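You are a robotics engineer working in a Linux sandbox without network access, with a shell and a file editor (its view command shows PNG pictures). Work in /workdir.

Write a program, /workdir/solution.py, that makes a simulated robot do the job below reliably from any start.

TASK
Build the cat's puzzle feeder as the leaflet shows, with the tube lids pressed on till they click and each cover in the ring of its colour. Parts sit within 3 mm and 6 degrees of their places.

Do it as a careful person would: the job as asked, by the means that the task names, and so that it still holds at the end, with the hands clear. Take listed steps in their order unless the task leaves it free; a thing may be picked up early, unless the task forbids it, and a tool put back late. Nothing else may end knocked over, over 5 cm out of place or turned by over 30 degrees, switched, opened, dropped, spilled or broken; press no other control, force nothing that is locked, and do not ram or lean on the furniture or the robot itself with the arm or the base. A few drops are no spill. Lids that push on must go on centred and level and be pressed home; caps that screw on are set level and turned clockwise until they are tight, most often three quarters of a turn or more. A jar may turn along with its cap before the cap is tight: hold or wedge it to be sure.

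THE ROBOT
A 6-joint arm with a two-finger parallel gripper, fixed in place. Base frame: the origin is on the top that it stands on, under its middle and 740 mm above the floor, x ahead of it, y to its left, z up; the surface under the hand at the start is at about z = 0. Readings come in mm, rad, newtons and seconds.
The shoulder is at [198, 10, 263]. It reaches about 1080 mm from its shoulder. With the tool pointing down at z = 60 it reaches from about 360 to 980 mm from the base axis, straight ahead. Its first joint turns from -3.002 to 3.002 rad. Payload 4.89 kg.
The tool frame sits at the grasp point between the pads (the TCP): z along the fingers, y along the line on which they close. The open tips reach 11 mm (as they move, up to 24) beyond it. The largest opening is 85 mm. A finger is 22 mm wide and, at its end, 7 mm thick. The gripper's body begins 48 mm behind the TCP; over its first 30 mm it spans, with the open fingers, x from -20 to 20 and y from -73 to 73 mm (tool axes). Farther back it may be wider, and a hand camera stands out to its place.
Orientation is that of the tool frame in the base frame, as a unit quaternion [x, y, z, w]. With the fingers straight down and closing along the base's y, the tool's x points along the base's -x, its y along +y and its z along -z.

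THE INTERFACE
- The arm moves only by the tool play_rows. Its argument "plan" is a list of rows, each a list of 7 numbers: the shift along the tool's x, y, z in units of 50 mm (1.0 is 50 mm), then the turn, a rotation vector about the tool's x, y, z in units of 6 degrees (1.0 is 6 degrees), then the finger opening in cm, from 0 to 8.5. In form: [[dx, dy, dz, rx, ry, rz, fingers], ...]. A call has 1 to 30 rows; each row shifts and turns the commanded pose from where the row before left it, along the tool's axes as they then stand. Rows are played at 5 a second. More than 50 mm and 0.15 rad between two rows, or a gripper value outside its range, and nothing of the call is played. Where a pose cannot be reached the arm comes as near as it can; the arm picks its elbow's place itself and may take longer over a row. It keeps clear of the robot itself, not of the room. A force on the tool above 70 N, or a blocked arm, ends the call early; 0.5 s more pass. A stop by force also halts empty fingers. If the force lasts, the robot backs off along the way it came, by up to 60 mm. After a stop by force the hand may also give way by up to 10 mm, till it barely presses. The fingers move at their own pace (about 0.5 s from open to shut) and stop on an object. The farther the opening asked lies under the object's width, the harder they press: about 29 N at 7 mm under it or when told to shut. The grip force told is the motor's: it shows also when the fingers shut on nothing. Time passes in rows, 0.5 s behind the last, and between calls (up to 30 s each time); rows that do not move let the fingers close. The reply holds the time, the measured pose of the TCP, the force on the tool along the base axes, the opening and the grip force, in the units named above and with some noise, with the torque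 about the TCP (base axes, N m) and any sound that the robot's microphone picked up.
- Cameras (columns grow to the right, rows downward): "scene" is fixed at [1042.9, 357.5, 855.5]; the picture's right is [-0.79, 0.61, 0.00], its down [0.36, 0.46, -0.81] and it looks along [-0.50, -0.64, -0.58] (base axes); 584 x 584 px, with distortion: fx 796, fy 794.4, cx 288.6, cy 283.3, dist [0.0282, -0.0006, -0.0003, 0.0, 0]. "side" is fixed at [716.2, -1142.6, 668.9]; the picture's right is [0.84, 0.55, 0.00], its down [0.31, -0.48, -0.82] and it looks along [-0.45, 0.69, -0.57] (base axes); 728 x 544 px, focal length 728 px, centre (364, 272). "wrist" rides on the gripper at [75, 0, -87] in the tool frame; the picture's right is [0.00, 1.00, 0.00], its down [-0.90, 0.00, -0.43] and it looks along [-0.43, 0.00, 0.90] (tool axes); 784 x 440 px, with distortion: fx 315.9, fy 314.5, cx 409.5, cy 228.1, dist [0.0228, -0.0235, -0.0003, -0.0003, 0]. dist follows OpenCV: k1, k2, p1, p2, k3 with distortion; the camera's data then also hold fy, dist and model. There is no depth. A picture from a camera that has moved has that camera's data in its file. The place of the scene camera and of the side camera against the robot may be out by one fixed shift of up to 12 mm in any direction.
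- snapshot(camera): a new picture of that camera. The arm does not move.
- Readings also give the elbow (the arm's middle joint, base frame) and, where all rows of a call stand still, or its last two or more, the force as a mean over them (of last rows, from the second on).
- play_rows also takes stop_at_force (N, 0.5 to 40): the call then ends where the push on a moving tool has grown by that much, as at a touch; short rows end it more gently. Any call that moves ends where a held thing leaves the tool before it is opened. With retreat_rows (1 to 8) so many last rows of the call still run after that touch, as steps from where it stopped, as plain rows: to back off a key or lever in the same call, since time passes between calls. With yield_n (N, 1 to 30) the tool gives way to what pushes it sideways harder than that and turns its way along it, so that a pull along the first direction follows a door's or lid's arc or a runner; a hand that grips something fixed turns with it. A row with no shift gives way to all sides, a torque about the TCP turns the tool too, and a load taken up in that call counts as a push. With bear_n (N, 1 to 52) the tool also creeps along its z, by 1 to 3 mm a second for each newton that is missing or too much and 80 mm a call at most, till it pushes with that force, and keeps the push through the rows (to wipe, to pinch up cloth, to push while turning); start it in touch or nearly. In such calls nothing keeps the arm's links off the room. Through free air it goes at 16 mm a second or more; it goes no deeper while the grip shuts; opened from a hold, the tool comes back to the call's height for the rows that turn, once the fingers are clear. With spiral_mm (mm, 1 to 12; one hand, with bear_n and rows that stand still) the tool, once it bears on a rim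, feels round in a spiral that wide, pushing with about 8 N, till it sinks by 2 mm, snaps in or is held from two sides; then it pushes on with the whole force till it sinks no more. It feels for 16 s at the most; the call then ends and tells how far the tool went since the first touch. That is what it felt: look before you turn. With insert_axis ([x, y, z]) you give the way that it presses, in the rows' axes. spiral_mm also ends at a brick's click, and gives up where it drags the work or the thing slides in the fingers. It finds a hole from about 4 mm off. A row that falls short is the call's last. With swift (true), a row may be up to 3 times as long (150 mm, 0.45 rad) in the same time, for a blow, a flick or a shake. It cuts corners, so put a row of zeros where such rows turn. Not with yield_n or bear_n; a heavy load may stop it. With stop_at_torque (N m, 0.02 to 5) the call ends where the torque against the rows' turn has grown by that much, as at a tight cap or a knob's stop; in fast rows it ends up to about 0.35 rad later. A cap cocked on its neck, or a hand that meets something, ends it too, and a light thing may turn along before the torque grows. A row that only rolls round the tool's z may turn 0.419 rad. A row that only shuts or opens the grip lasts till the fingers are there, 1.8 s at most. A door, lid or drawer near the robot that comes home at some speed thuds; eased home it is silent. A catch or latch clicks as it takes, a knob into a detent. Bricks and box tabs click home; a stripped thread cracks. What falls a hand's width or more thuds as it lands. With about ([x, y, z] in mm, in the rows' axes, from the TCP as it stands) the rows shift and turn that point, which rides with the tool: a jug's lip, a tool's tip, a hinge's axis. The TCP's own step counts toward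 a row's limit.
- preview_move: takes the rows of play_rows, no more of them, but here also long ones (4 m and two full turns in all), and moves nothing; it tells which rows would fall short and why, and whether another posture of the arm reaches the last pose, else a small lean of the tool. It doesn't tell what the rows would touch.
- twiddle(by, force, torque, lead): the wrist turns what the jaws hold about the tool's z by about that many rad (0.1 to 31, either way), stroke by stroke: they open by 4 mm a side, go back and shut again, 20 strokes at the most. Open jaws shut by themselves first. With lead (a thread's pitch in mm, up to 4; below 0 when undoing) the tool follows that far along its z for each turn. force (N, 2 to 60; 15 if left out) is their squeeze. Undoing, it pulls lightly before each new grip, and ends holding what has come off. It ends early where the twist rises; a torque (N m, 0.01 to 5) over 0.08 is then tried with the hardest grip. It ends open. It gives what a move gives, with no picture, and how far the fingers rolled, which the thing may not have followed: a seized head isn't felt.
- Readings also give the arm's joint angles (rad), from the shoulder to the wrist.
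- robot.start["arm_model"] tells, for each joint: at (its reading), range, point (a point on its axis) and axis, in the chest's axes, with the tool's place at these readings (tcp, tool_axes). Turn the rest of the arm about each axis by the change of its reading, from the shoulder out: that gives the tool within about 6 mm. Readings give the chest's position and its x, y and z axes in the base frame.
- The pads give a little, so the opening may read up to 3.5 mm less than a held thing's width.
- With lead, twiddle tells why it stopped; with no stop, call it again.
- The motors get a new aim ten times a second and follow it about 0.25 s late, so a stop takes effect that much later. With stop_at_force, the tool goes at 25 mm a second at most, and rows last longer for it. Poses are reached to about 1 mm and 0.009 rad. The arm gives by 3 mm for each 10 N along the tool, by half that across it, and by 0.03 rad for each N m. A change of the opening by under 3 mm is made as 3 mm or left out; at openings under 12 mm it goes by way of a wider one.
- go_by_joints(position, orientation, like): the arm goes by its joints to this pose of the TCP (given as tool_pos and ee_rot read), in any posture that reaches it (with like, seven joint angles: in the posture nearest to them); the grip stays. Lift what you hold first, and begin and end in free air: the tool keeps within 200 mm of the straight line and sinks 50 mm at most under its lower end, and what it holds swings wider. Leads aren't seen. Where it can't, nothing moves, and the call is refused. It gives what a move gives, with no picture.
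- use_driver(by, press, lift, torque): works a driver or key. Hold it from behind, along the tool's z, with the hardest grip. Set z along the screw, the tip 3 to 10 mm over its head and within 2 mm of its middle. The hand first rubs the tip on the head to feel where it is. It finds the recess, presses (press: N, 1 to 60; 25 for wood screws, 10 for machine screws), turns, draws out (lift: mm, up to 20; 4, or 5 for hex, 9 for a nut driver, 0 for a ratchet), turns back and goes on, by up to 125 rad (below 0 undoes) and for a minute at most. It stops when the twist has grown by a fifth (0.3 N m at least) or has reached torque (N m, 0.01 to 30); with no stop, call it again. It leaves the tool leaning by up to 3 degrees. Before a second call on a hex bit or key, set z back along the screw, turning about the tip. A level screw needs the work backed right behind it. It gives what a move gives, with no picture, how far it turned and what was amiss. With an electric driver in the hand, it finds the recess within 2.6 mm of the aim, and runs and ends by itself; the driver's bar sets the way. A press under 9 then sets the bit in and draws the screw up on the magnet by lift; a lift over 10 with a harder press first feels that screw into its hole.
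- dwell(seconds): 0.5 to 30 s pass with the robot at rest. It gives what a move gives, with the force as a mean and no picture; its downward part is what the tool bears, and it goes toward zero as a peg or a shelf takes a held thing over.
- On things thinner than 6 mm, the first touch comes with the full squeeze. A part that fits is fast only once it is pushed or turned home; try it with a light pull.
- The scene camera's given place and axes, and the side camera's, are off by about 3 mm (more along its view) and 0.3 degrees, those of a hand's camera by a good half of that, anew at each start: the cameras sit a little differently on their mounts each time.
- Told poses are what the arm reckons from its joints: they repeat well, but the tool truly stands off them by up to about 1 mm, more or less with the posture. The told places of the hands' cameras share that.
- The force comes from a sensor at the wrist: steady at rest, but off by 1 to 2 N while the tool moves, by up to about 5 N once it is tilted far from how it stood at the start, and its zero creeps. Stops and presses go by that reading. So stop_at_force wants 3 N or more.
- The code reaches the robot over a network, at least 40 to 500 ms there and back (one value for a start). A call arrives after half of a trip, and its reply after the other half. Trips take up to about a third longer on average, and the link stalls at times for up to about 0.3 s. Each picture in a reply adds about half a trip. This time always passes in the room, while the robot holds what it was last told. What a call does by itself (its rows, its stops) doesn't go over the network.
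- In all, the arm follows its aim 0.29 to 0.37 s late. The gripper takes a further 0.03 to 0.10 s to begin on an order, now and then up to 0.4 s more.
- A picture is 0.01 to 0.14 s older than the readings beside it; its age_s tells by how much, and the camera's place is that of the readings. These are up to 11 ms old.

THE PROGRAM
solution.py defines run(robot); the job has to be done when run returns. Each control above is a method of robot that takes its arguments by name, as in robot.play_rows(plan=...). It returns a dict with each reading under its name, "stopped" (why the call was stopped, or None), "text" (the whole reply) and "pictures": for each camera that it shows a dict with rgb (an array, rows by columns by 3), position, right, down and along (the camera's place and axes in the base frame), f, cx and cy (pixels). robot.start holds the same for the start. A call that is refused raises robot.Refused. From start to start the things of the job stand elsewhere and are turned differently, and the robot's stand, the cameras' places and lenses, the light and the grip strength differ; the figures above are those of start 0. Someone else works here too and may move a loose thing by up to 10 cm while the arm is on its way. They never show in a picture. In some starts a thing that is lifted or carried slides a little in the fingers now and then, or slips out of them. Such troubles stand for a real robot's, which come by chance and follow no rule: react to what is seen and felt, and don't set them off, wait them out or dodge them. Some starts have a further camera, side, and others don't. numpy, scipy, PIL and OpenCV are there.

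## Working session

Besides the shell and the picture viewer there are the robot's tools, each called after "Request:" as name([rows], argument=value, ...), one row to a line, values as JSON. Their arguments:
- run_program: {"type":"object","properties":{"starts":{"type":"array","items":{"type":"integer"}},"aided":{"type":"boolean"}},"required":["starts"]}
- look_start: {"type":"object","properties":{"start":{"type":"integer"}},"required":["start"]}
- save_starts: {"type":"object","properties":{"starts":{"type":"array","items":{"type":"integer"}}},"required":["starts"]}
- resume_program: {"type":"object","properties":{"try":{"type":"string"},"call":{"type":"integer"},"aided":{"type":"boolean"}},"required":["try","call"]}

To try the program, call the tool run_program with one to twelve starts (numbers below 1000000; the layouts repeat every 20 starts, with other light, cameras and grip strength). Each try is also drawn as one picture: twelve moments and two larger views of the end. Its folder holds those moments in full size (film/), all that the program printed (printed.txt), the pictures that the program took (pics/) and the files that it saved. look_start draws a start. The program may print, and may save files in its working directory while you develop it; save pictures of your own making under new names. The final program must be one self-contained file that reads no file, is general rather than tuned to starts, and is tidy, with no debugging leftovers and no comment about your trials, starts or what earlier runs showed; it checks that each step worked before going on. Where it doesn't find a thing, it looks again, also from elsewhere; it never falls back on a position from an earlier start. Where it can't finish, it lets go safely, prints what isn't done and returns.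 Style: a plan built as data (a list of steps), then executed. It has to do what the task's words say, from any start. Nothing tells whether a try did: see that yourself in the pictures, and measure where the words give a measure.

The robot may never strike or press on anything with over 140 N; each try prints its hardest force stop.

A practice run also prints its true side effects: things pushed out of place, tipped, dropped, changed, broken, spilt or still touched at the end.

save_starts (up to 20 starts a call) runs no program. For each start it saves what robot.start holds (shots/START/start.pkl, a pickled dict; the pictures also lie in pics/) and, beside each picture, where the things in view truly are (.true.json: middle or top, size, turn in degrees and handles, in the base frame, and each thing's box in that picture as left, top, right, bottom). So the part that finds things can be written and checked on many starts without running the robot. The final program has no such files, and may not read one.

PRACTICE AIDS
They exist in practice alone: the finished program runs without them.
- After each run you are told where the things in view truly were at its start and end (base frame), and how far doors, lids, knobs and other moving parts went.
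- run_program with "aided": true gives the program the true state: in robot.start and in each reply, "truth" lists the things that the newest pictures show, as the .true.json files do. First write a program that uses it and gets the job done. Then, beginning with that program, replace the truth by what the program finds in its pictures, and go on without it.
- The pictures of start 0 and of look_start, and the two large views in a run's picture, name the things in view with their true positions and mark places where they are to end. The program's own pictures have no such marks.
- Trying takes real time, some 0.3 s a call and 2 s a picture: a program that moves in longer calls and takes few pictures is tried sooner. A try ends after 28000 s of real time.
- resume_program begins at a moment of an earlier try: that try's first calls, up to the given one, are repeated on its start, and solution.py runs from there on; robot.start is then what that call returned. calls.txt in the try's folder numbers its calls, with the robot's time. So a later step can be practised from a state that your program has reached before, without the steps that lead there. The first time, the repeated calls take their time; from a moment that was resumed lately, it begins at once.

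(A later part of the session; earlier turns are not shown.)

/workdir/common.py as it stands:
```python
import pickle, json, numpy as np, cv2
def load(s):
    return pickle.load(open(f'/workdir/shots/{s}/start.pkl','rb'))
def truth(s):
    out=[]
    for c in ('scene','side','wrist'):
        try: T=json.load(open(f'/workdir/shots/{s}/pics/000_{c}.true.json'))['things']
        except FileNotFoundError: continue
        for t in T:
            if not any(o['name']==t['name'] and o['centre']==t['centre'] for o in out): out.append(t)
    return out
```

View /workdir/tmp/a.png

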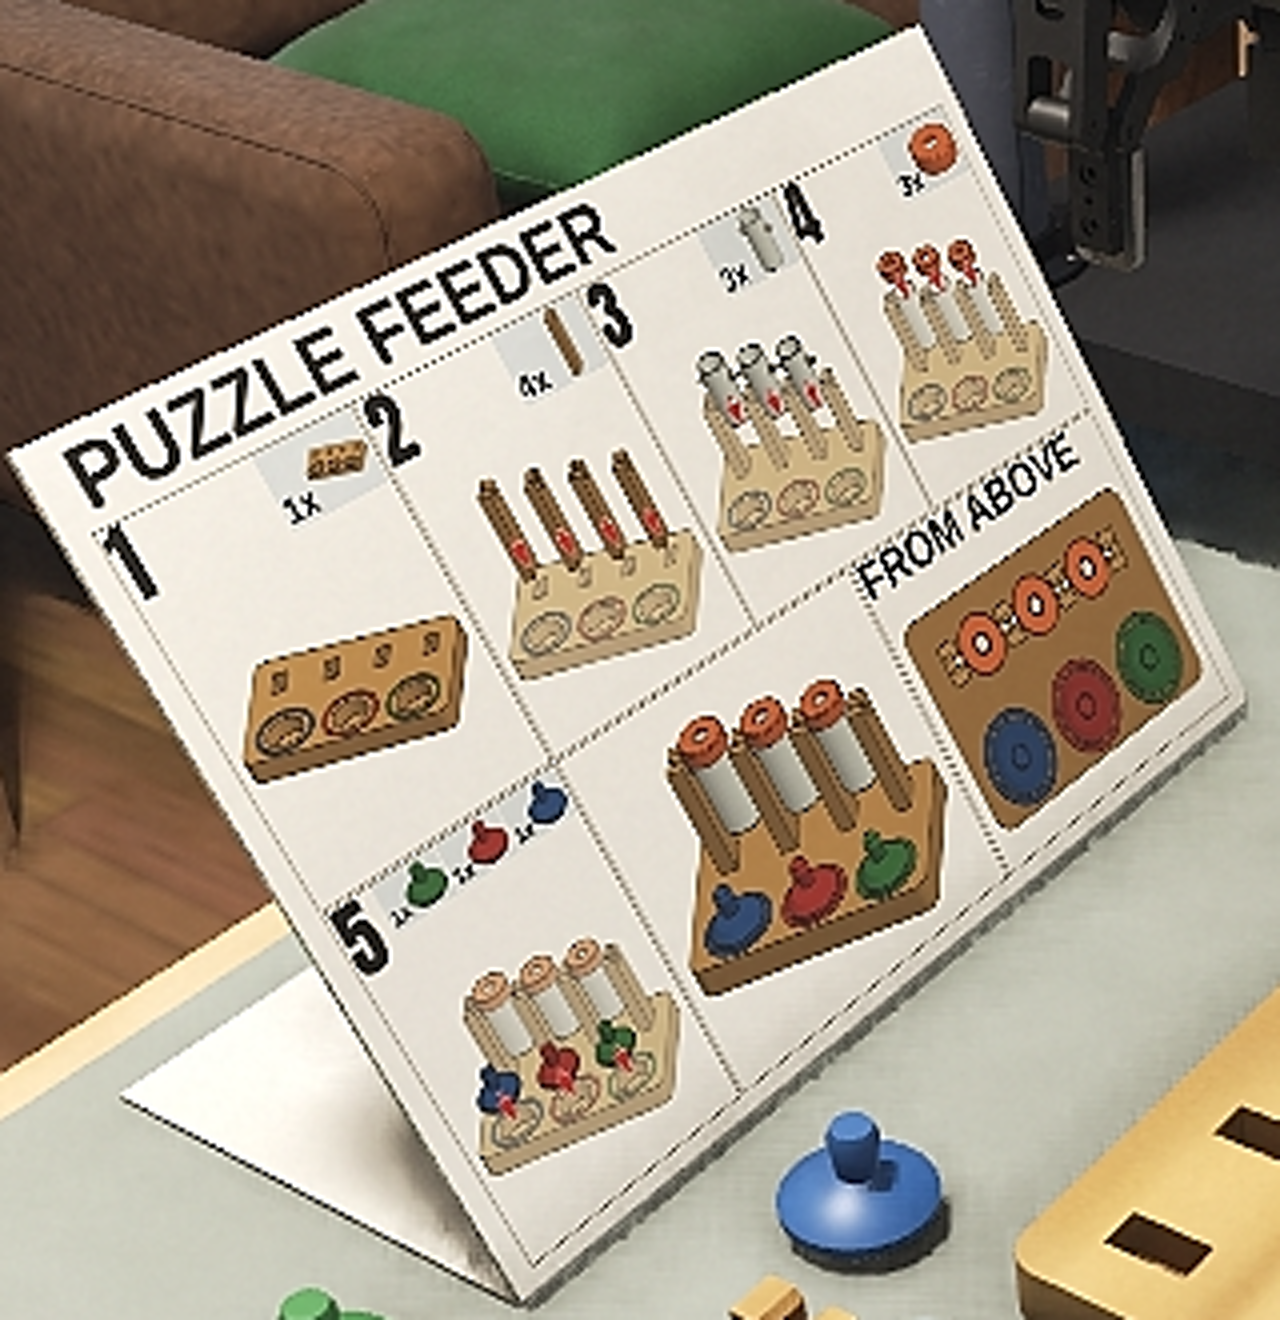

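View /workdir/tmp/w0.png

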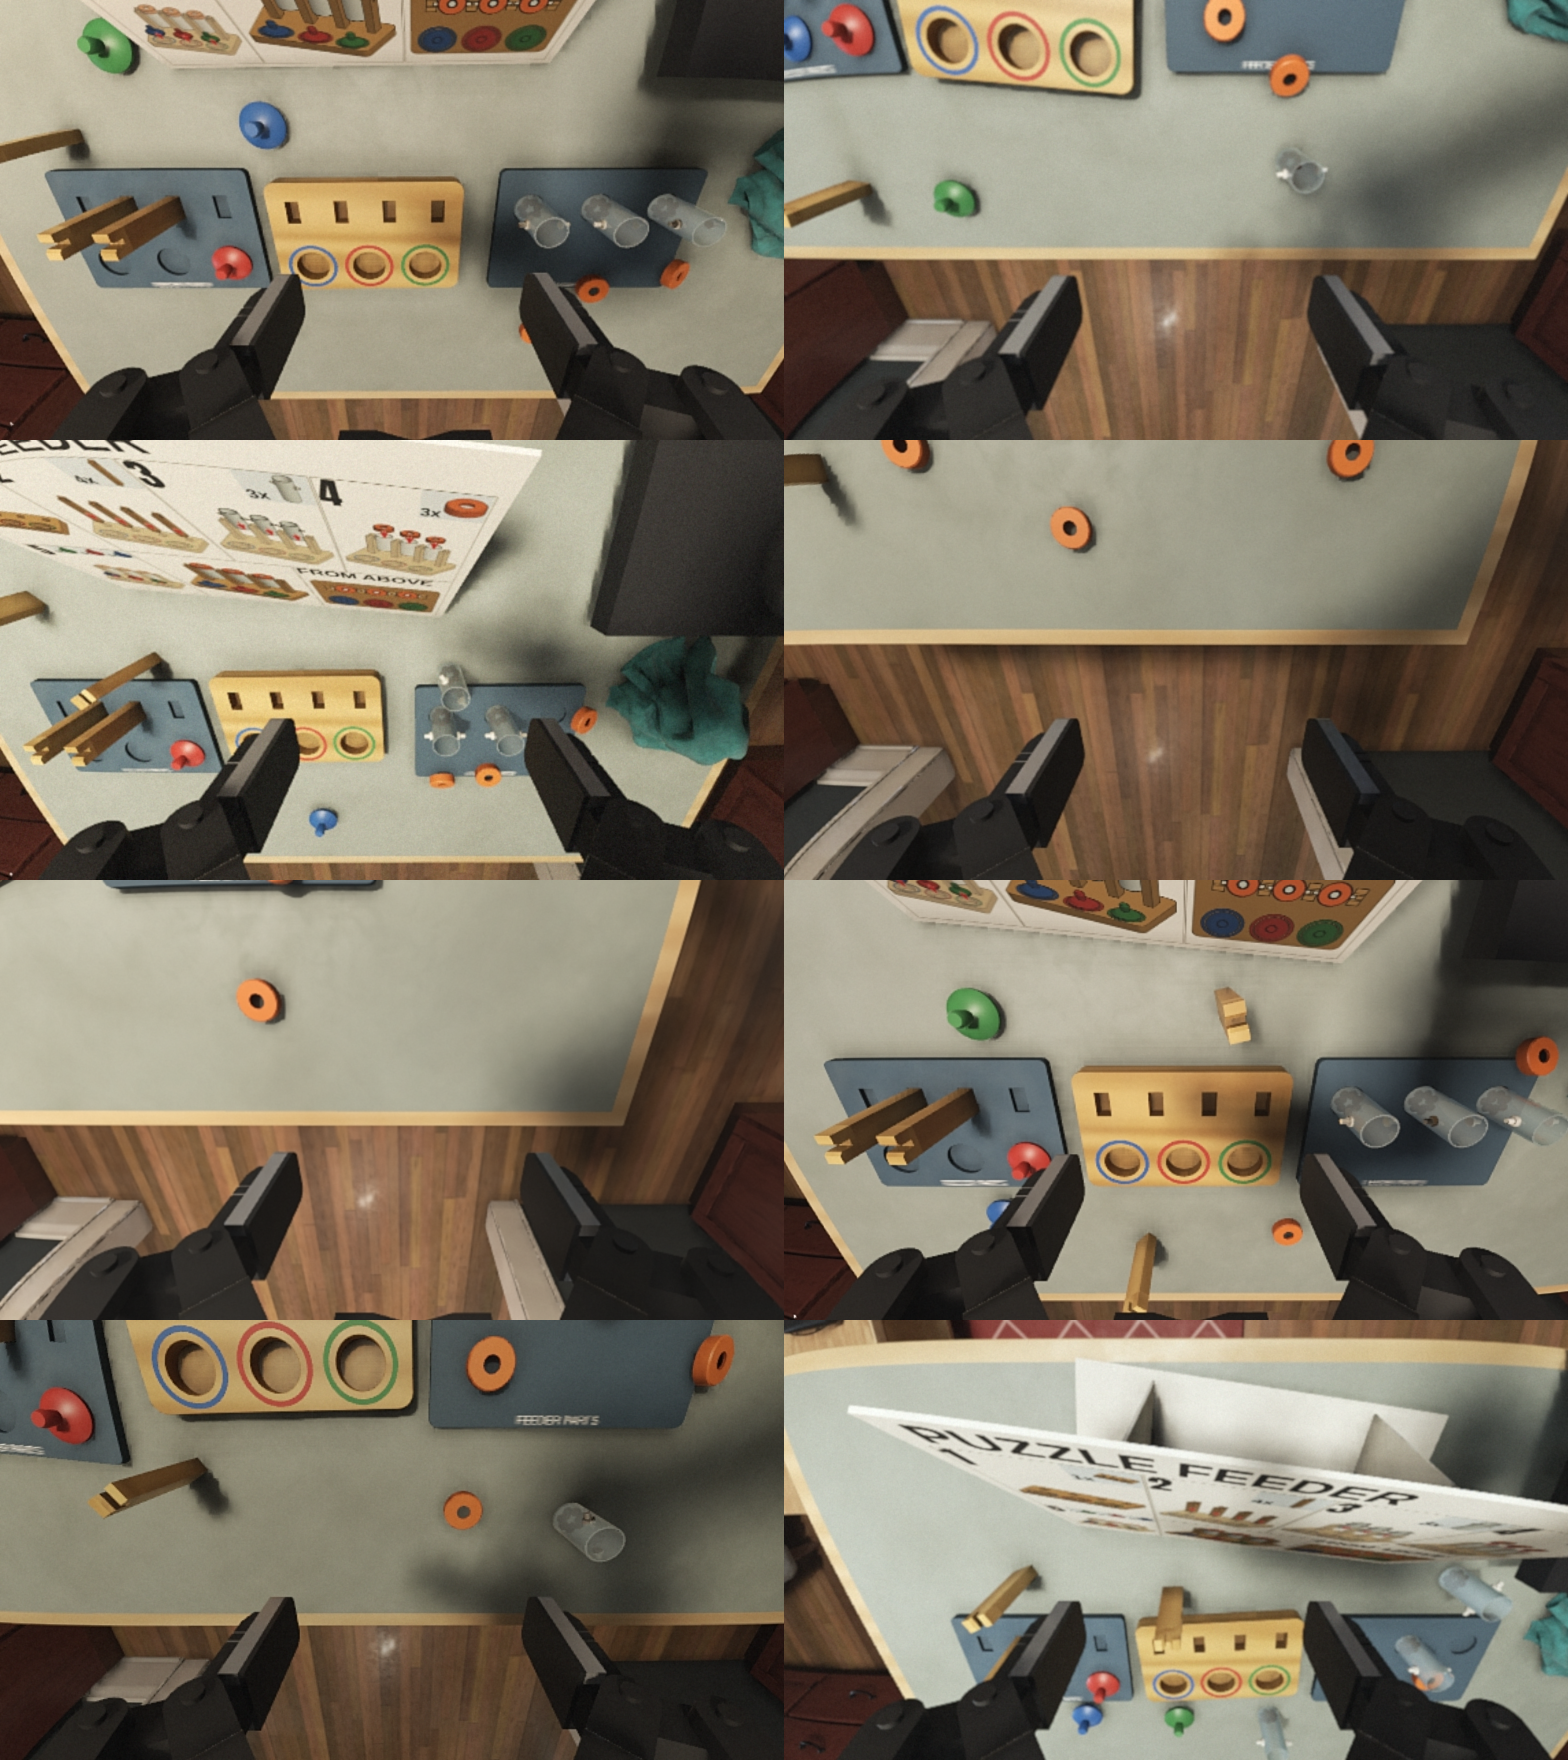

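```bash
cd /workdir; python3 -c "
from common import *
for s in range(5,20):
    d=load(s); print('---',s,d['tool_pos'],d['ee_rot'],d['chest position'], [ (c,np.round(p['position']).astype(int).tolist()) for c,p in d['pictures'].items() if c!='wrist'])
    g={}
    for t in truth(s): 
        if 'size' not in t: print('   ',t); continue
        g.setdefault(t['name'].replace('puzzle feeder','').replace(' well cover',''),[]).append('(%d %d %d y%d%s)'%(*t['centre'],t['yaw'],' t%d'%t['tilt'] if t['tilt'] else ''))
    print('   ','; '.join(k+' '+''.join(v) for k,v in g.items()))
"; python3 -c "
from common import *
print([t for t in truth(4) if 'size' not in t])"
```

```text
--- 5 [225.2, -438.5, 268.6] [0.0, 1.0, 0.0, 0.0] [-0.0, -0.1, 262.9] [('scene', [805, 3, 811]), ('side', [1175, 356, 1360])]
     base (345 -450 12 y90); bamboo fork (548 -511 58 y-133)(305 -765 64 y90)(305 -705 64 y90)(195 -405 58 y103); treat tube (307 -253 45 y90)(307 -165 45 y90)(307 -77 45 y90); blue (489 -709 20 y42); red (389 -650 26 y90); green (206 -671 20 y-14); tube lid (538 -154 7 y90)(527 -296 7 y3)(250 -50 15 y83 t23);  leaflet (41 -488 133 y85); feeder tube board (345 -165 6 y90)
--- 6 [481.8, -416.0, 272.0] [0.0, 1.0, 0.0, 0.0] [-0.1, 0.1, 262.9] [('scene', [638, -1230, 1173]), ('side', [1256, -1504, 1180])]
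     base (340 -538 12 y92); bamboo fork (198 -885 58 y38)(326 -863 64 y83)(333 -804 64 y83)(482 -653 58 y-149); treat tube (537 -225 39 y-153)(307 -265 45 y90)(234 -264 39 y141); blue (211 -609 20 y-1); red (423 -759 26 y83); green (268 -735 22 y25 t7); tube lid (526 -353 7 y4)(380 -340 19 y-123)(373 -127 15 y-86 t25); feeder tube board (345 -265 6 y90)
--- 7 [33.3, -599.3, 307.0] [0.0, 1.0, 0.0, 0.0] [0.1, -0.1, 263.2] [('scene', [715, 9, 867]), ('side', [775, -1277, 1031])]
     base (334 -558 12 y94); bamboo fork (182 -838 58 y23)(305 -865 64 y90)(305 -805 64 y90)(213 -630 58 y1); treat tube (479 -465 39 y87)(307 -265 45 y90)(190 -229 39 y-32); blue (476 -791 20 y49); red (389 -750 26 y90); green (482 -626 20 y43); tube lid (315 -369 19 y-132)(371 -218 19 y173)(171 -69 7 y41);  leaflet (42 -530 133 y82)
--- 8 [347.0, -389.0, 261.1] [0.0, 1.0, 0.001, -0.001] [0.1, 0.1, 263.0] [('scene', [882, -943, 928]), ('side', [1262, -1277, 1482])]
     base (341 -513 12 y90); bamboo fork (118 -883 58 y146)(305 -815 64 y90)(305 -755 64 y90)(193 -719 58 y-49); treat tube (342 -281 45 y95)(335 -193 45 y95)(327 -105 45 y95); blue (282 -992 20 y-173); red (389 -700 26 y90); green (389 -870 26 y90); tube lid (484 -320 13 y155 t17)(495 -426 7 y-80)(470 7 7 y66); feeder tube board (373 -190 6 y95);  leaflet (28 -502 133 y93)
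--- 9 [254.8, -542.5, 245.0] [0.0, 1.0, 0.0, 0.0] [0.1, 0.1, 263.0] [('scene', [768, 7, 920]), ('side', [1071, 381, 1495])]
     base (322 -454 12 y86); bamboo fork (518 -856 58 y-135)(305 -765 64 y90)(305 -705 64 y90)(492 -595 58 y-46); treat tube (545 -297 39 y-68)(312 -145 45 y85)(236 -165 39 y-10); blue (331 -937 20 y92); red (389 -650 26 y90); green (176 -654 20 y-178); tube lid (332 -257 19 y-155)(409 -212 19 y-108)(377 -11 15 y133 t24);  leaflet (23 -446 133 y91); feeder fork board (345 -735 6 y90)
--- 10 [469.6, -375.8, 301.6] [0.0, 1.0, -0.001, 0.0] [0.0, 0.2, 263.0] [('scene', [795, -1200, 812]), ('side', [1147, -1736, 1209])]
     base (345 -550 12 y90); bamboo fork (175 -691 58 y-14)(319 -865 64 y87)(321 -805 64 y87)(484 -660 58 y-93); treat tube (307 -353 45 y90)(307 -265 45 y90)(136 -271 39 y115); blue (195 -822 20 y-97); red (408 -754 26 y87); green (140 -975 20 y37); tube lid (494 -312 7 y92)(369 -371 19 y-36)(361 -143 19 y119); feeder tube board (345 -265 6 y90)
--- 11 [445.6, -247.3, 349.6] [0.0, 1.0, 0.0, 0.0] [0.1, 0.1, 263.1] [('scene', [898, -999, 781]), ('side', [777, 456, 1002])]
     base (353 -500 12 y96); bamboo fork (582 -899 58 y180)(305 -815 64 y90)(305 -755 64 y90)(499 -606 58 y-164); treat tube (307 -303 45 y90)(307 -215 45 y90)(467 -23 39 y75); blue (389 -785 26 y90); red (389 -700 26 y90); green (493 -927 20 y-88); tube lid (389 -295 19 y90)(509 -255 7 y-37)(169 -151 7 y-56); feeder tube board (345 -215 6 y90)
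--- 12 [-19.5, -584.3, 352.4] [0.0, 1.0, 0.001, -0.001] [0.1, 0.2, 263.0] [('scene', [614, -1260, 742]), ('side', [542, 36, 950])]
     base (360 -492 12 y90); bamboo fork (179 -610 58 y-133)(305 -815 64 y90)(305 -755 64 y90)(246 -607 58 y-29); treat tube (328 -272 45 y91)(326 -184 45 y91)(213 -349 39 y73); blue (112 -805 20 y56); red (389 -700 26 y90); green (277 -984 20 y-126); tube lid (411 -195 19 y-125)(530 -360 7 y-154)(199 -44 7 y-172);  leaflet (31 -530 133 y93)
--- 13 [233.9, -496.1, 320.5] [0.0, 1.0, 0.0, 0.0] [0.0, -0.0, 263.0] [('scene', [682, 64, 836]), ('side', [668, -1391, 1082])]
     base (345 -500 12 y90); bamboo fork (214 -543 58 y-111)(305 -815 64 y90)(305 -755 64 y90)(483 -884 58 y-141); treat tube (478 -385 39 y-106)(307 -215 45 y90)(307 -127 45 y90); blue (231 -917 22 y136 t7); red (389 -700 26 y90); green (543 -560 20 y141); tube lid (489 -267 7 y-57)(441 -179 16 y128 t29)(172 -180 7 y-24);  leaflet (42 -483 133 y85); feeder tube board (345 -215 6 y90)
--- 14 [486.2, -138.7, 276.2] [0.0, 1.0, 0.0, -0.001] [0.1, 0.0, 263.2] [('scene', [742, -1227, 807]), ('side', [1041, -1718, 1288])]
    {'name': 'teal t-shirt', 'centre': [293.0, 29.0, 34.0], 'corners': [[313.0, 136.0, 13.0], [184.0, 39.0, 9.0], [269.0, -73.0, 2.0], [396.0, 104.0, 6.0]], 'top_z': 120.0, 'own_corners': [[293.0, 98.0, 2.0], [293.0, 41.0, 1.0], [199.0, 0.0, 1.0], [375.0, 88.0, 5.0]], 'lies_open': 0.21, 'neck': [288.0, -62.0, 2.0], 'box': [394, 157, 483, 216]}
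     base (329 -564 12 y89); bamboo fork (153 -936 58 y-73)(305 -865 64 y90)(305 -805 64 y90)(89 -849 58 y155); treat tube (560 -398 39 y55)(312 -258 45 y111)(281 -176 45 y111); blue (492 -675 20 y28); red (389 -750 26 y90); green (148 -1008 20 y165); tube lid (473 -298 15 y-122 t25)(433 -224 19 y-84)(154 -280 7 y24); feeder tube board (348 -245 6 y111)
--- 15 [514.3, -298.3, 293.6] [0.0, 1.0, 0.0, 0.0] [-0.0, -0.1, 262.9] [('scene', [923, -1267, 1000]), ('side', [1300, -1849, 1574])]
     base (333 -445 12 y88); bamboo fork (475 -897 58 y-111)(305 -765 64 y90)(305 -705 64 y90)(193 -582 58 y-175); treat tube (485 -225 39 y65)(307 -165 45 y90)(439 -9 39 y-51); blue (176 -791 20 y-137); red (389 -650 26 y90); green (530 -701 20 y93); tube lid (330 -277 19 y-90)(417 -145 19 y170)(346 -24 15 y-7 t23); feeder tube board (345 -165 6 y90)
--- 16 [321.7, -296.3, 346.3] [-0.001, 1.0, -0.001, 0.0] [-0.1, 0.1, 263.1] [('scene', [769, -964, 959]), ('side', [1053, -1290, 1572])]
     base (380 -541 12 y91); bamboo fork (155 -847 58 y-38)(313 -860 64 y92)(311 -800 64 y92)(492 -741 58 y175); treat tube (307 -338 45 y88)(310 -250 45 y88)(239 -201 39 y-37); blue (195 -675 20 y38); red (393 -742 26 y92); green (160 -930 20 y-20); tube lid (395 -232 19 y-48)(516 -357 7 y164)(395 -110 14 y38 t22); feeder tube board (348 -251 6 y88)
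--- 17 [75.8, -536.8, 342.4] [0.001, 1.0, -0.001, 0.0] [-0.2, -0.1, 263.0] [('scene', [758, 191, 692]), ('side', [1019, -1369, 881])]
     base (316 -552 12 y101); bamboo fork (171 -875 58 y72)(305 -865 64 y90)(305 -805 64 y90)(139 -931 58 y-119); treat tube (325 -320 45 y90)(324 -232 45 y90)(192 -252 19 y-131 t90); blue (503 -767 20 y-109); red (389 -750 26 y90); green (535 -913 20 y156); tube lid (485 -416 7 y145)(400 -294 19 y-84)(432 -82 13 y134 t18);  leaflet (48 -573 133 y98)
--- 18 [132.2, -439.6, 342.1] [0.0, 1.0, 0.0, 0.0] [-0.0, 0.1, 263.1] [('scene', [715, -1118, 897]), ('side', [894, 120, 1159])]
     base (360 -548 12 y95); bamboo fork (175 -842 58 y-178)(305 -865 64 y90)(305 -805 64 y90)(473 -967 58 y84); treat tube (334 -323 45 y88)(337 -235 45 y88)(263 -210 39 y-15); blue (212 -645 20 y-14); red (389 -750 26 y90); green (203 -994 20 y-92); tube lid (471 -297 15 y154 t26)(389 -339 19 y-174)(458 -167 19 y42);  leaflet (41 -529 133 y90)
--- 19 [-97.8, -769.7, 272.1] [0.0, 1.0, 0.0, 0.0] [-0.0, 0.1, 263.1] [('scene', [805, -1122, 740]), ('side', [849, 720, 1175])]
     base (345 -550 12 y90); bamboo fork (209 -637 58 y116)(305 -865 64 y90)(305 -805 64 y90)(221 -721 58 y43); treat tube (500 -299 39 y58)(307 -265 45 y90)(372 -103 39 y-8); blue (517 -680 20 y-23); red (389 -750 26 y90); green (126 -980 20 y-59); tube lid (425 -389 15 y-175 t26)(572 -414 7 y-68)(246 -340 15 y57 t25);  leaflet (26 -531 133 y91)
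[{'name': 'teal t-shirt', 'centre': [293.0, 29.0, 34.0], 'corners': [[313.0, 136.0, 13.0], [184.0, 39.0, 9.0], [269.0, -73.0, 2.0], [396.0, 104.0, 6.0]], 'top_z': 120.0, 'own_corners': [[293.0, 98.0, 2.0], [293.0, 41.0, 1.0], [199.0, 0.0, 1.0], [375.0, 88.0, 5.0]], 'lies_open': 0.21, 'neck': [288.0, -62.0, 2.0], 'box': [399, 174, 490, 233]}]
```

View /workdir/tmp/w1.png

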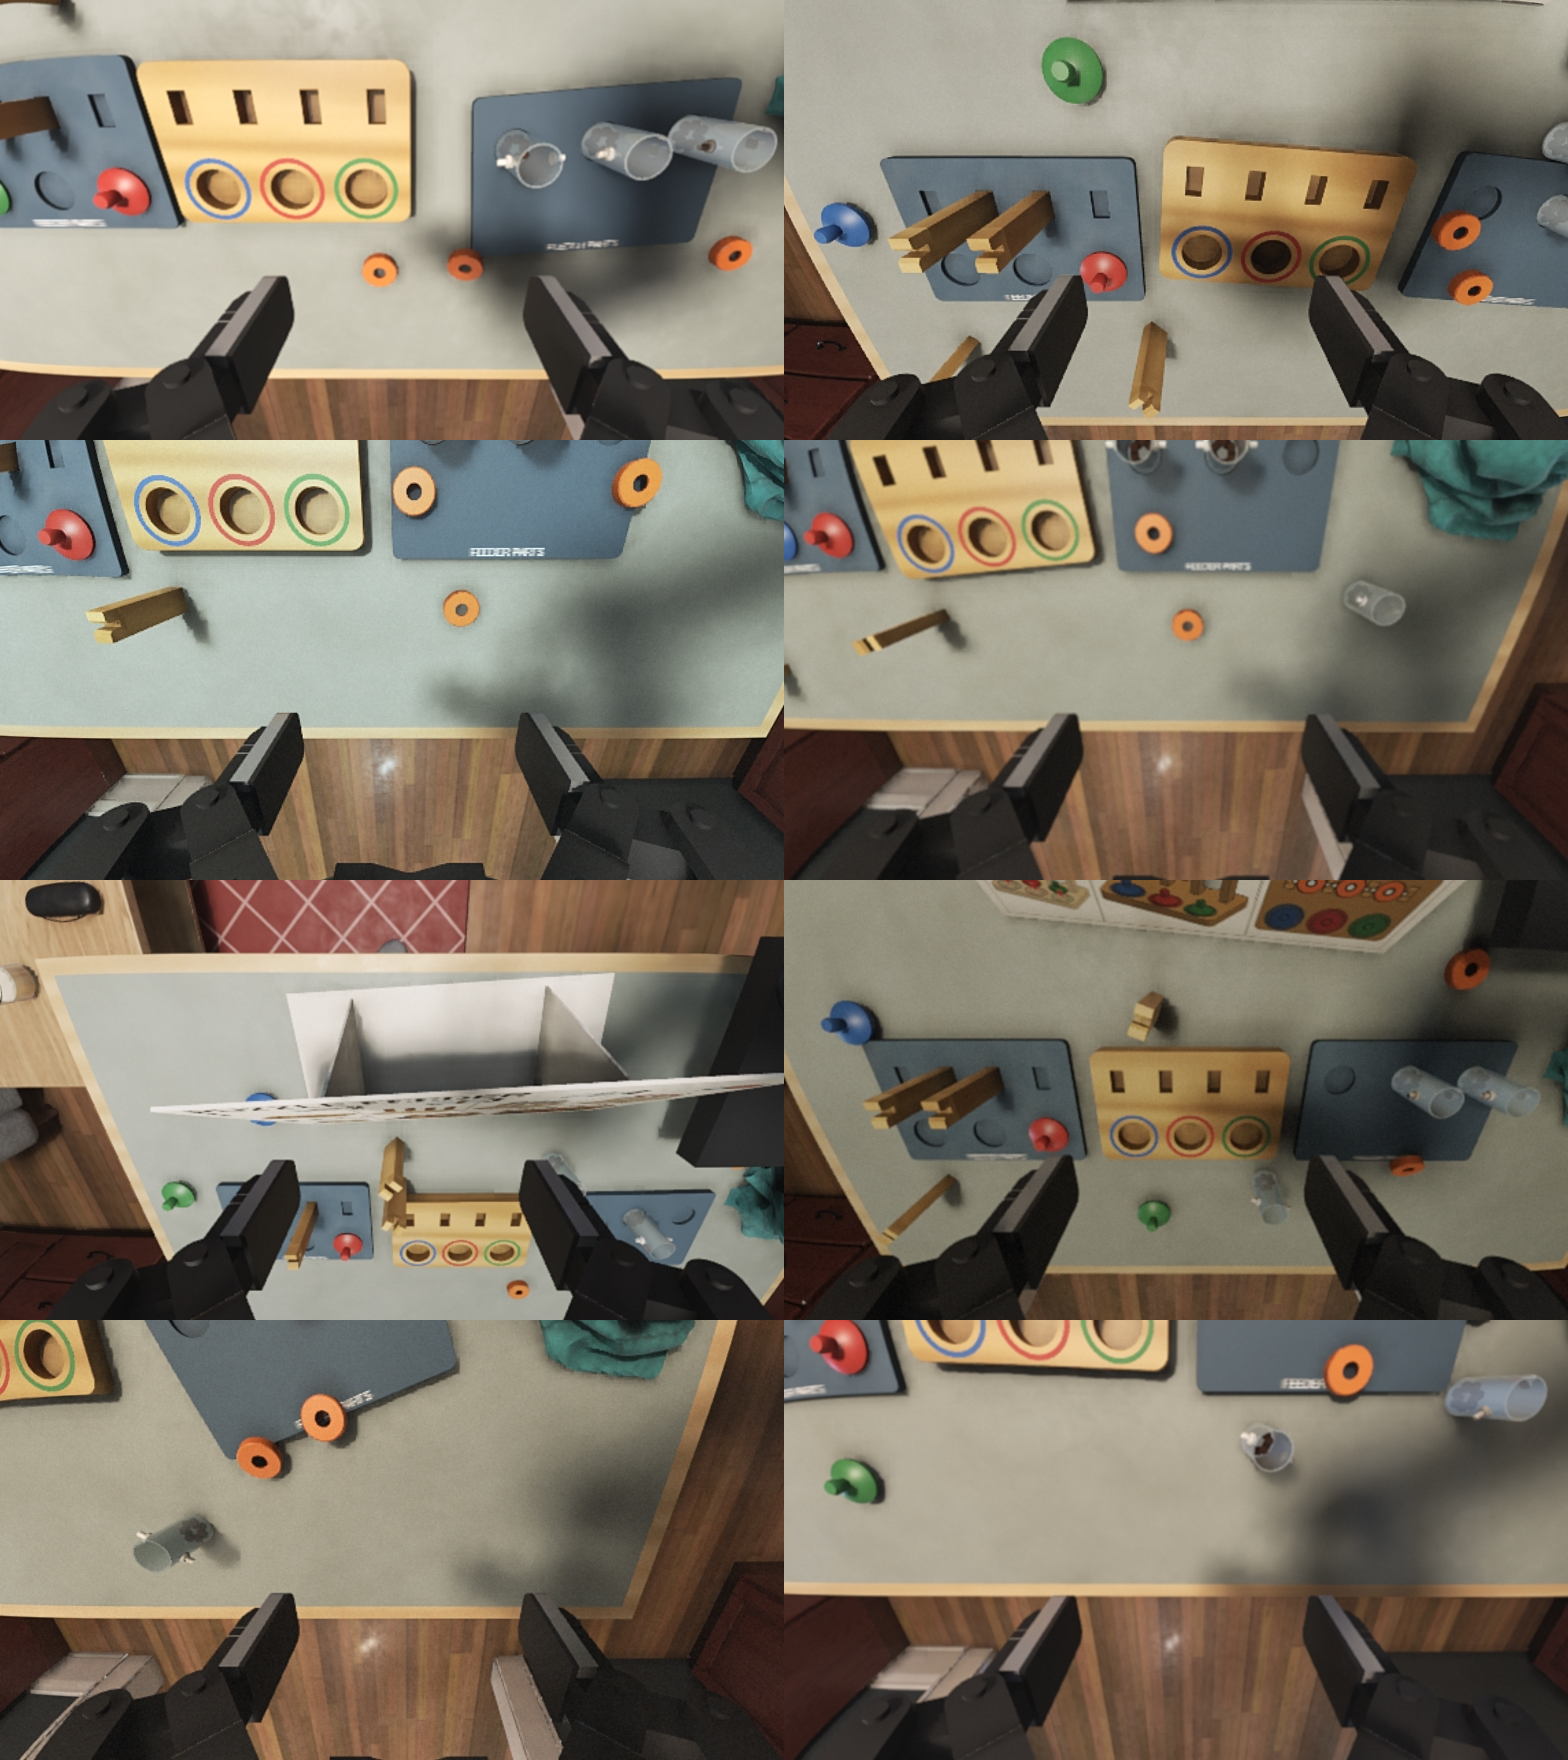

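Request:
look_start(start=17)

```text
time_s: 0.0
tool_pos: [75.8, -536.8, 342.4]
ee_rot: [0.001, 1.0, -0.001, 0.0]
ft_force: [0.0, 0.0, 0.0]
ft_torque: [0.0, 0.0, 0.0]
grip_width: 85.3
finger_force: 0.1
joint angles: [-1.794, 0.096, 0.0, 1.737, 1.834, 1.571, -1.792]
elbow: [57.9, -42.0, 685.8]
chest position: [-0.2, -0.1, 263.0]
chest axes: [[1.0, 0.0, 0.0], [0.0, 1.0, 0.0], [0.0, 0.0, 1.0]]
pictures: runs/002_start17/pics/000_scene.png, runs/002_start17/pics/000_wrist.png, runs/002_start17/pics/000_side.png
```

```bash
cd /workdir; python3 -c "
from common import *
import json
print([t for t in truth(17) if 'tube' in t['name']])
d=load(17)
a=d['pictures']
im=np.zeros((1130,1512,3),np.uint8)
im[:584,:584]=a['scene']['rgb']; im[:544,784:]=a['side']['rgb']; im[584:1024,:784]=a['wrist']['rgb']
im[584:1024,784:]=load(19)['pictures']['wrist']['rgb'][:,:728]
cv2.imwrite('tmp/a.png',im[:,:,::-1])
"; ls
```

```text
[{'name': 'treat tube', 'centre': [325.0, -320.0, 45.0], 'size': [59.0, 38.0, 78.0], 'yaw': 90.0, 'tilt': 0, 'foot_top_z': [6.0, 84.0], 'box': [372, 300, 401, 350]}, {'name': 'treat tube', 'centre': [324.0, -232.0, 45.0], 'size': [59.0, 38.0, 78.0], 'yaw': 90.0, 'tilt': 0, 'foot_top_z': [6.0, 84.0], 'box': [405, 335, 439, 388]}, {'name': 'treat tube', 'centre': [192.0, -252.0, 19.0], 'size': [59.0, 38.0, 78.0], 'yaw': -131.0, 'tilt': 90, 'foot_top_z': [-6.0, 43.0], 'box': [450, 321, 506, 353]}, {'name': 'tube lid', 'centre': [485.0, -416.0, 7.0], 'size': [44.0, 44.0, 13.0], 'yaw': 145.0, 'tilt': 0, 'foot_top_z': [0.0, 13.0], 'box': [255, 326, 282, 350]}, {'name': 'tube lid', 'centre': [400.0, -294.0, 19.0], 'size': [44.0, 44.0, 13.0], 'yaw': -84.0, 'tilt': 0, 'foot_top_z': [12.0, 25.0], 'box': [339, 352, 368, 378]}, {'name': 'tube lid', 'centre': [432.0, -82.0, 13.0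], 'size': [44.0, 44.0, 13.0], 'yaw': 134.0, 'tilt': 18, 'foot_top_z': [-3.0, 28.0], 'box': [403, 471, 439, 508]}]
common.py
pics
runs
shots
start0
tmp
```

View /workdir/tmp/a.png

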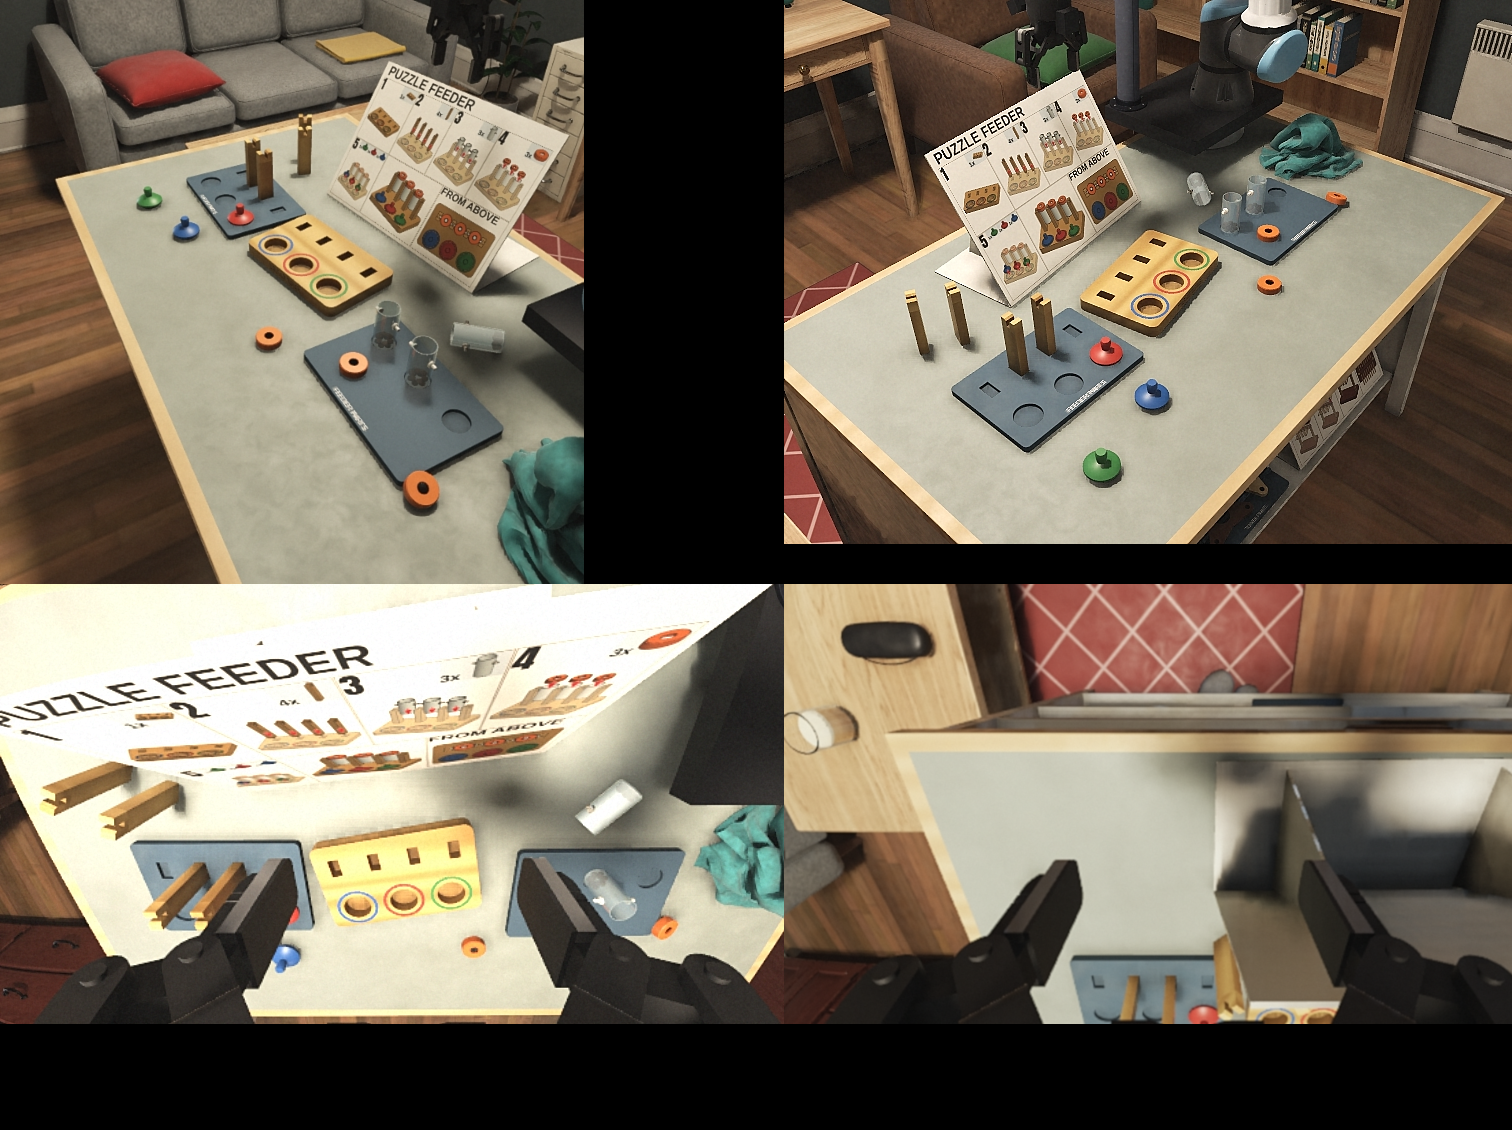

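```bash
cd /workdir; python3 -c "
from common import *
rows=[]
for s in (7,12,13):
    a=load(s)['pictures']
    im=np.zeros((584,1312,3),np.uint8)
    im[:584,:584]=a['scene']['rgb']; im[:544,584:]=a['side']['rgb']; rows.append(im)
cv2.imwrite('tmp/a.png',np.vstack(rows)[:,:,::-1])
"
```

```text
(no output)
```

View /workdir/tmp/a.png

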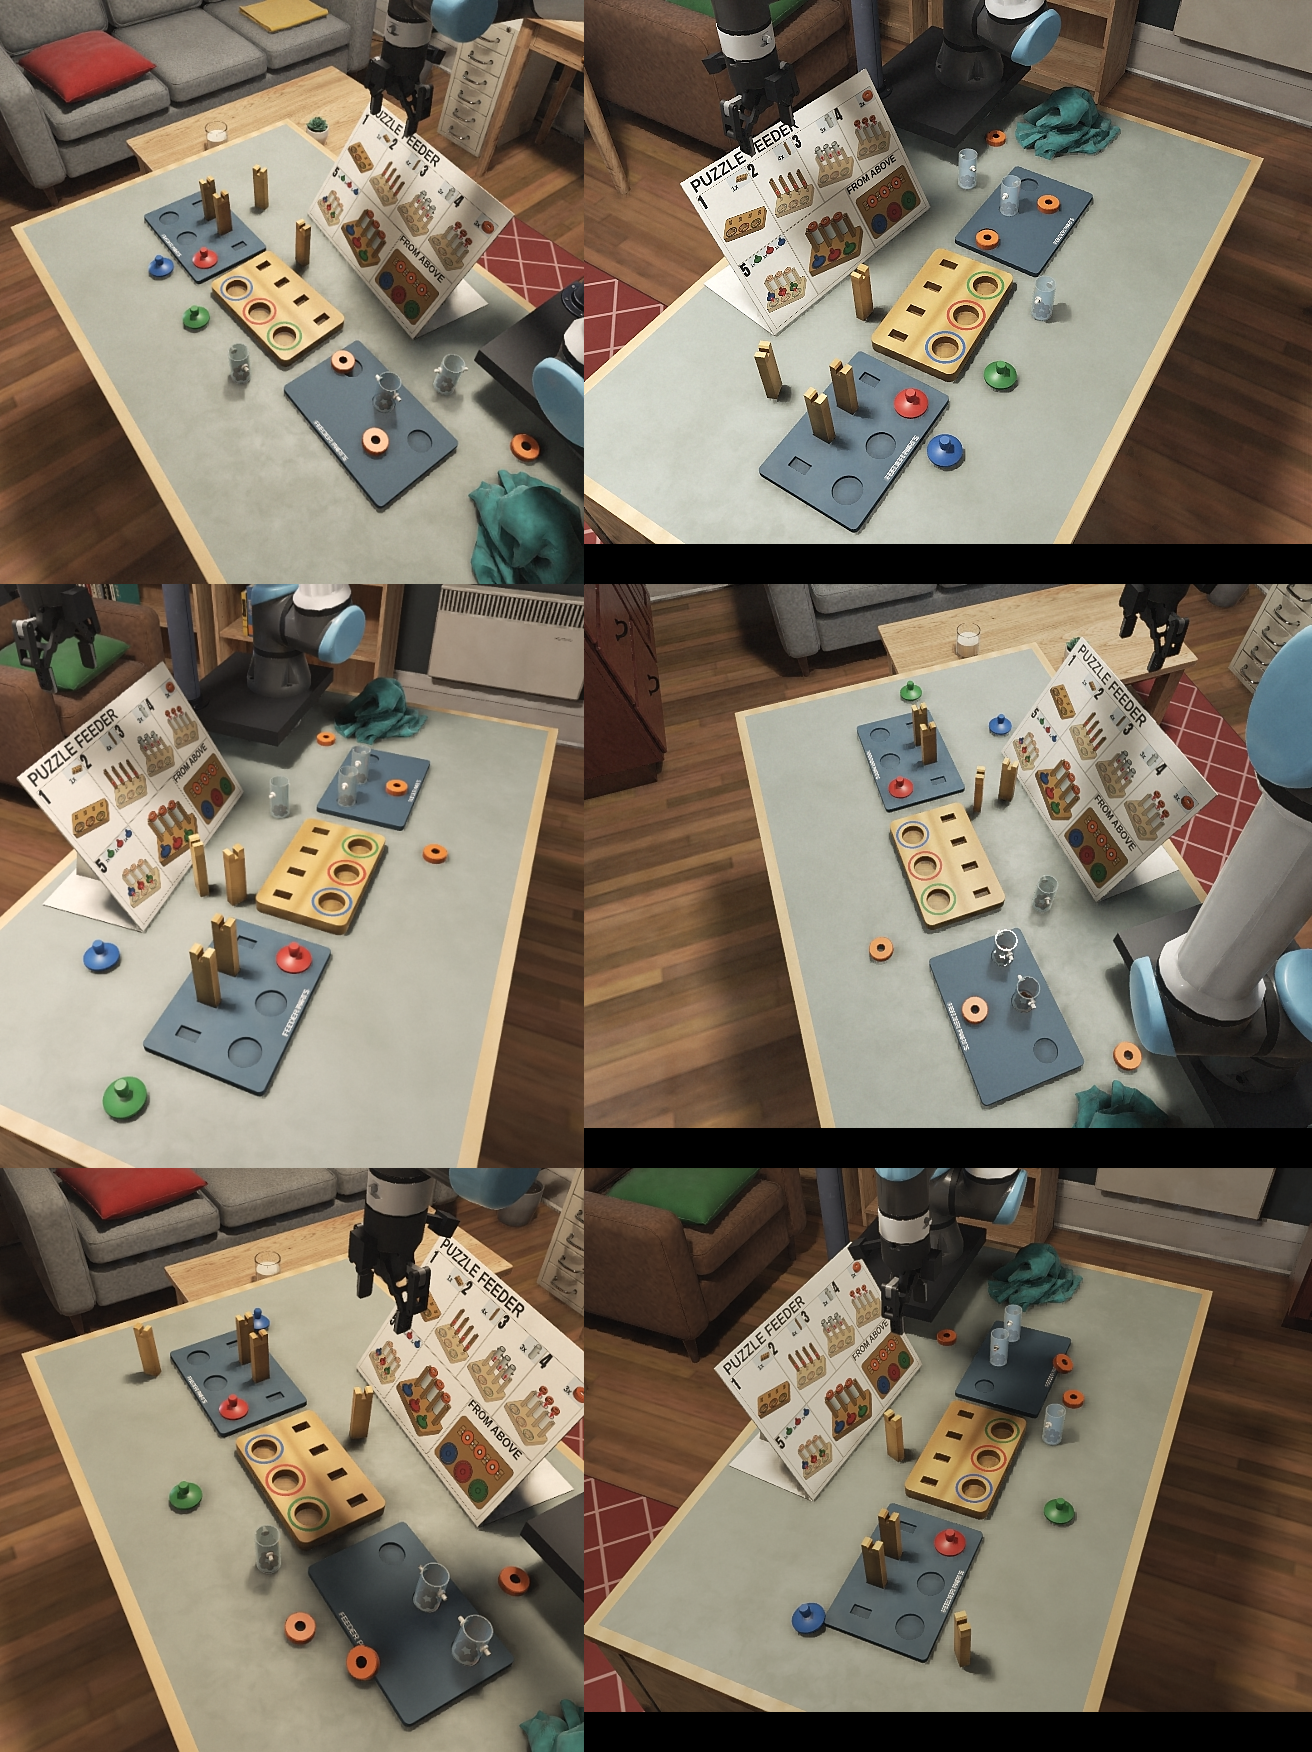

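Request:
save_starts(starts=[20,21,22,23,24,25,26,27,28,29,30,31,32,33,34,35,36,37,38,39])

```text
shots/20: start.pkl, pics/000_scene.true.json, pics/000_wrist.true.json, pics/000_side.true.json
shots/21: start.pkl, pics/000_scene.true.json, pics/000_wrist.true.json, pics/000_side.true.json
shots/22: start.pkl, pics/000_scene.true.json, pics/000_wrist.true.json, pics/000_side.true.json
shots/23: start.pkl, pics/000_scene.true.json, pics/000_wrist.true.json, pics/000_side.true.json
shots/24: start.pkl, pics/000_scene.true.json, pics/000_wrist.true.json, pics/000_side.true.json
shots/25: start.pkl, pics/000_scene.true.json, pics/000_wrist.true.json, pics/000_side.true.json
shots/26: start.pkl, pics/000_scene.true.json, pics/000_wrist.true.json, pics/000_side.true.json
shots/27: start.pkl, pics/000_scene.true.json, pics/000_wrist.true.json, pics/000_side.true.json
shots/28: start.pkl, pics/000_scene.true.json, pics/000_wrist.true.json, pics/000_side.true.json
shots/29: start.pkl, pics/000_scene.true.json, pics/000_wrist.true.json, pics/000_side.true.json
shots/30: start.pkl, pics/000_scene.true.json, pics/000_wrist.true.json, pics/000_side.true.json
shots/31: start.pkl, pics/000_scene.true.json, pics/000_wrist.true.json, pics/000_side.true.json
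shots/32: start.pkl, pics/000_scene.true.json, pics/000_wrist.true.json, pics/000_side.true.json
shots/33: start.pkl, pics/000_scene.true.json, pics/000_wrist.true.json, pics/000_side.true.json
start 34: the simulator could not run this start; take another
shots/35: start.pkl, pics/000_scene.true.json, pics/000_wrist.true.json, pics/000_side.true.json
shots/36: start.pkl, pics/000_scene.true.json, pics/000_wrist.true.json, pics/000_side.true.json
shots/37: start.pkl, pics/000_scene.true.json, pics/000_wrist.true.json, pics/000_side.true.json
shots/38: start.pkl, pics/000_scene.true.json, pics/000_wrist.true.json, pics/000_side.true.json
shots/39: start.pkl, pics/000_scene.true.json, pics/000_wrist.true.json, pics/000_side.true.json
```

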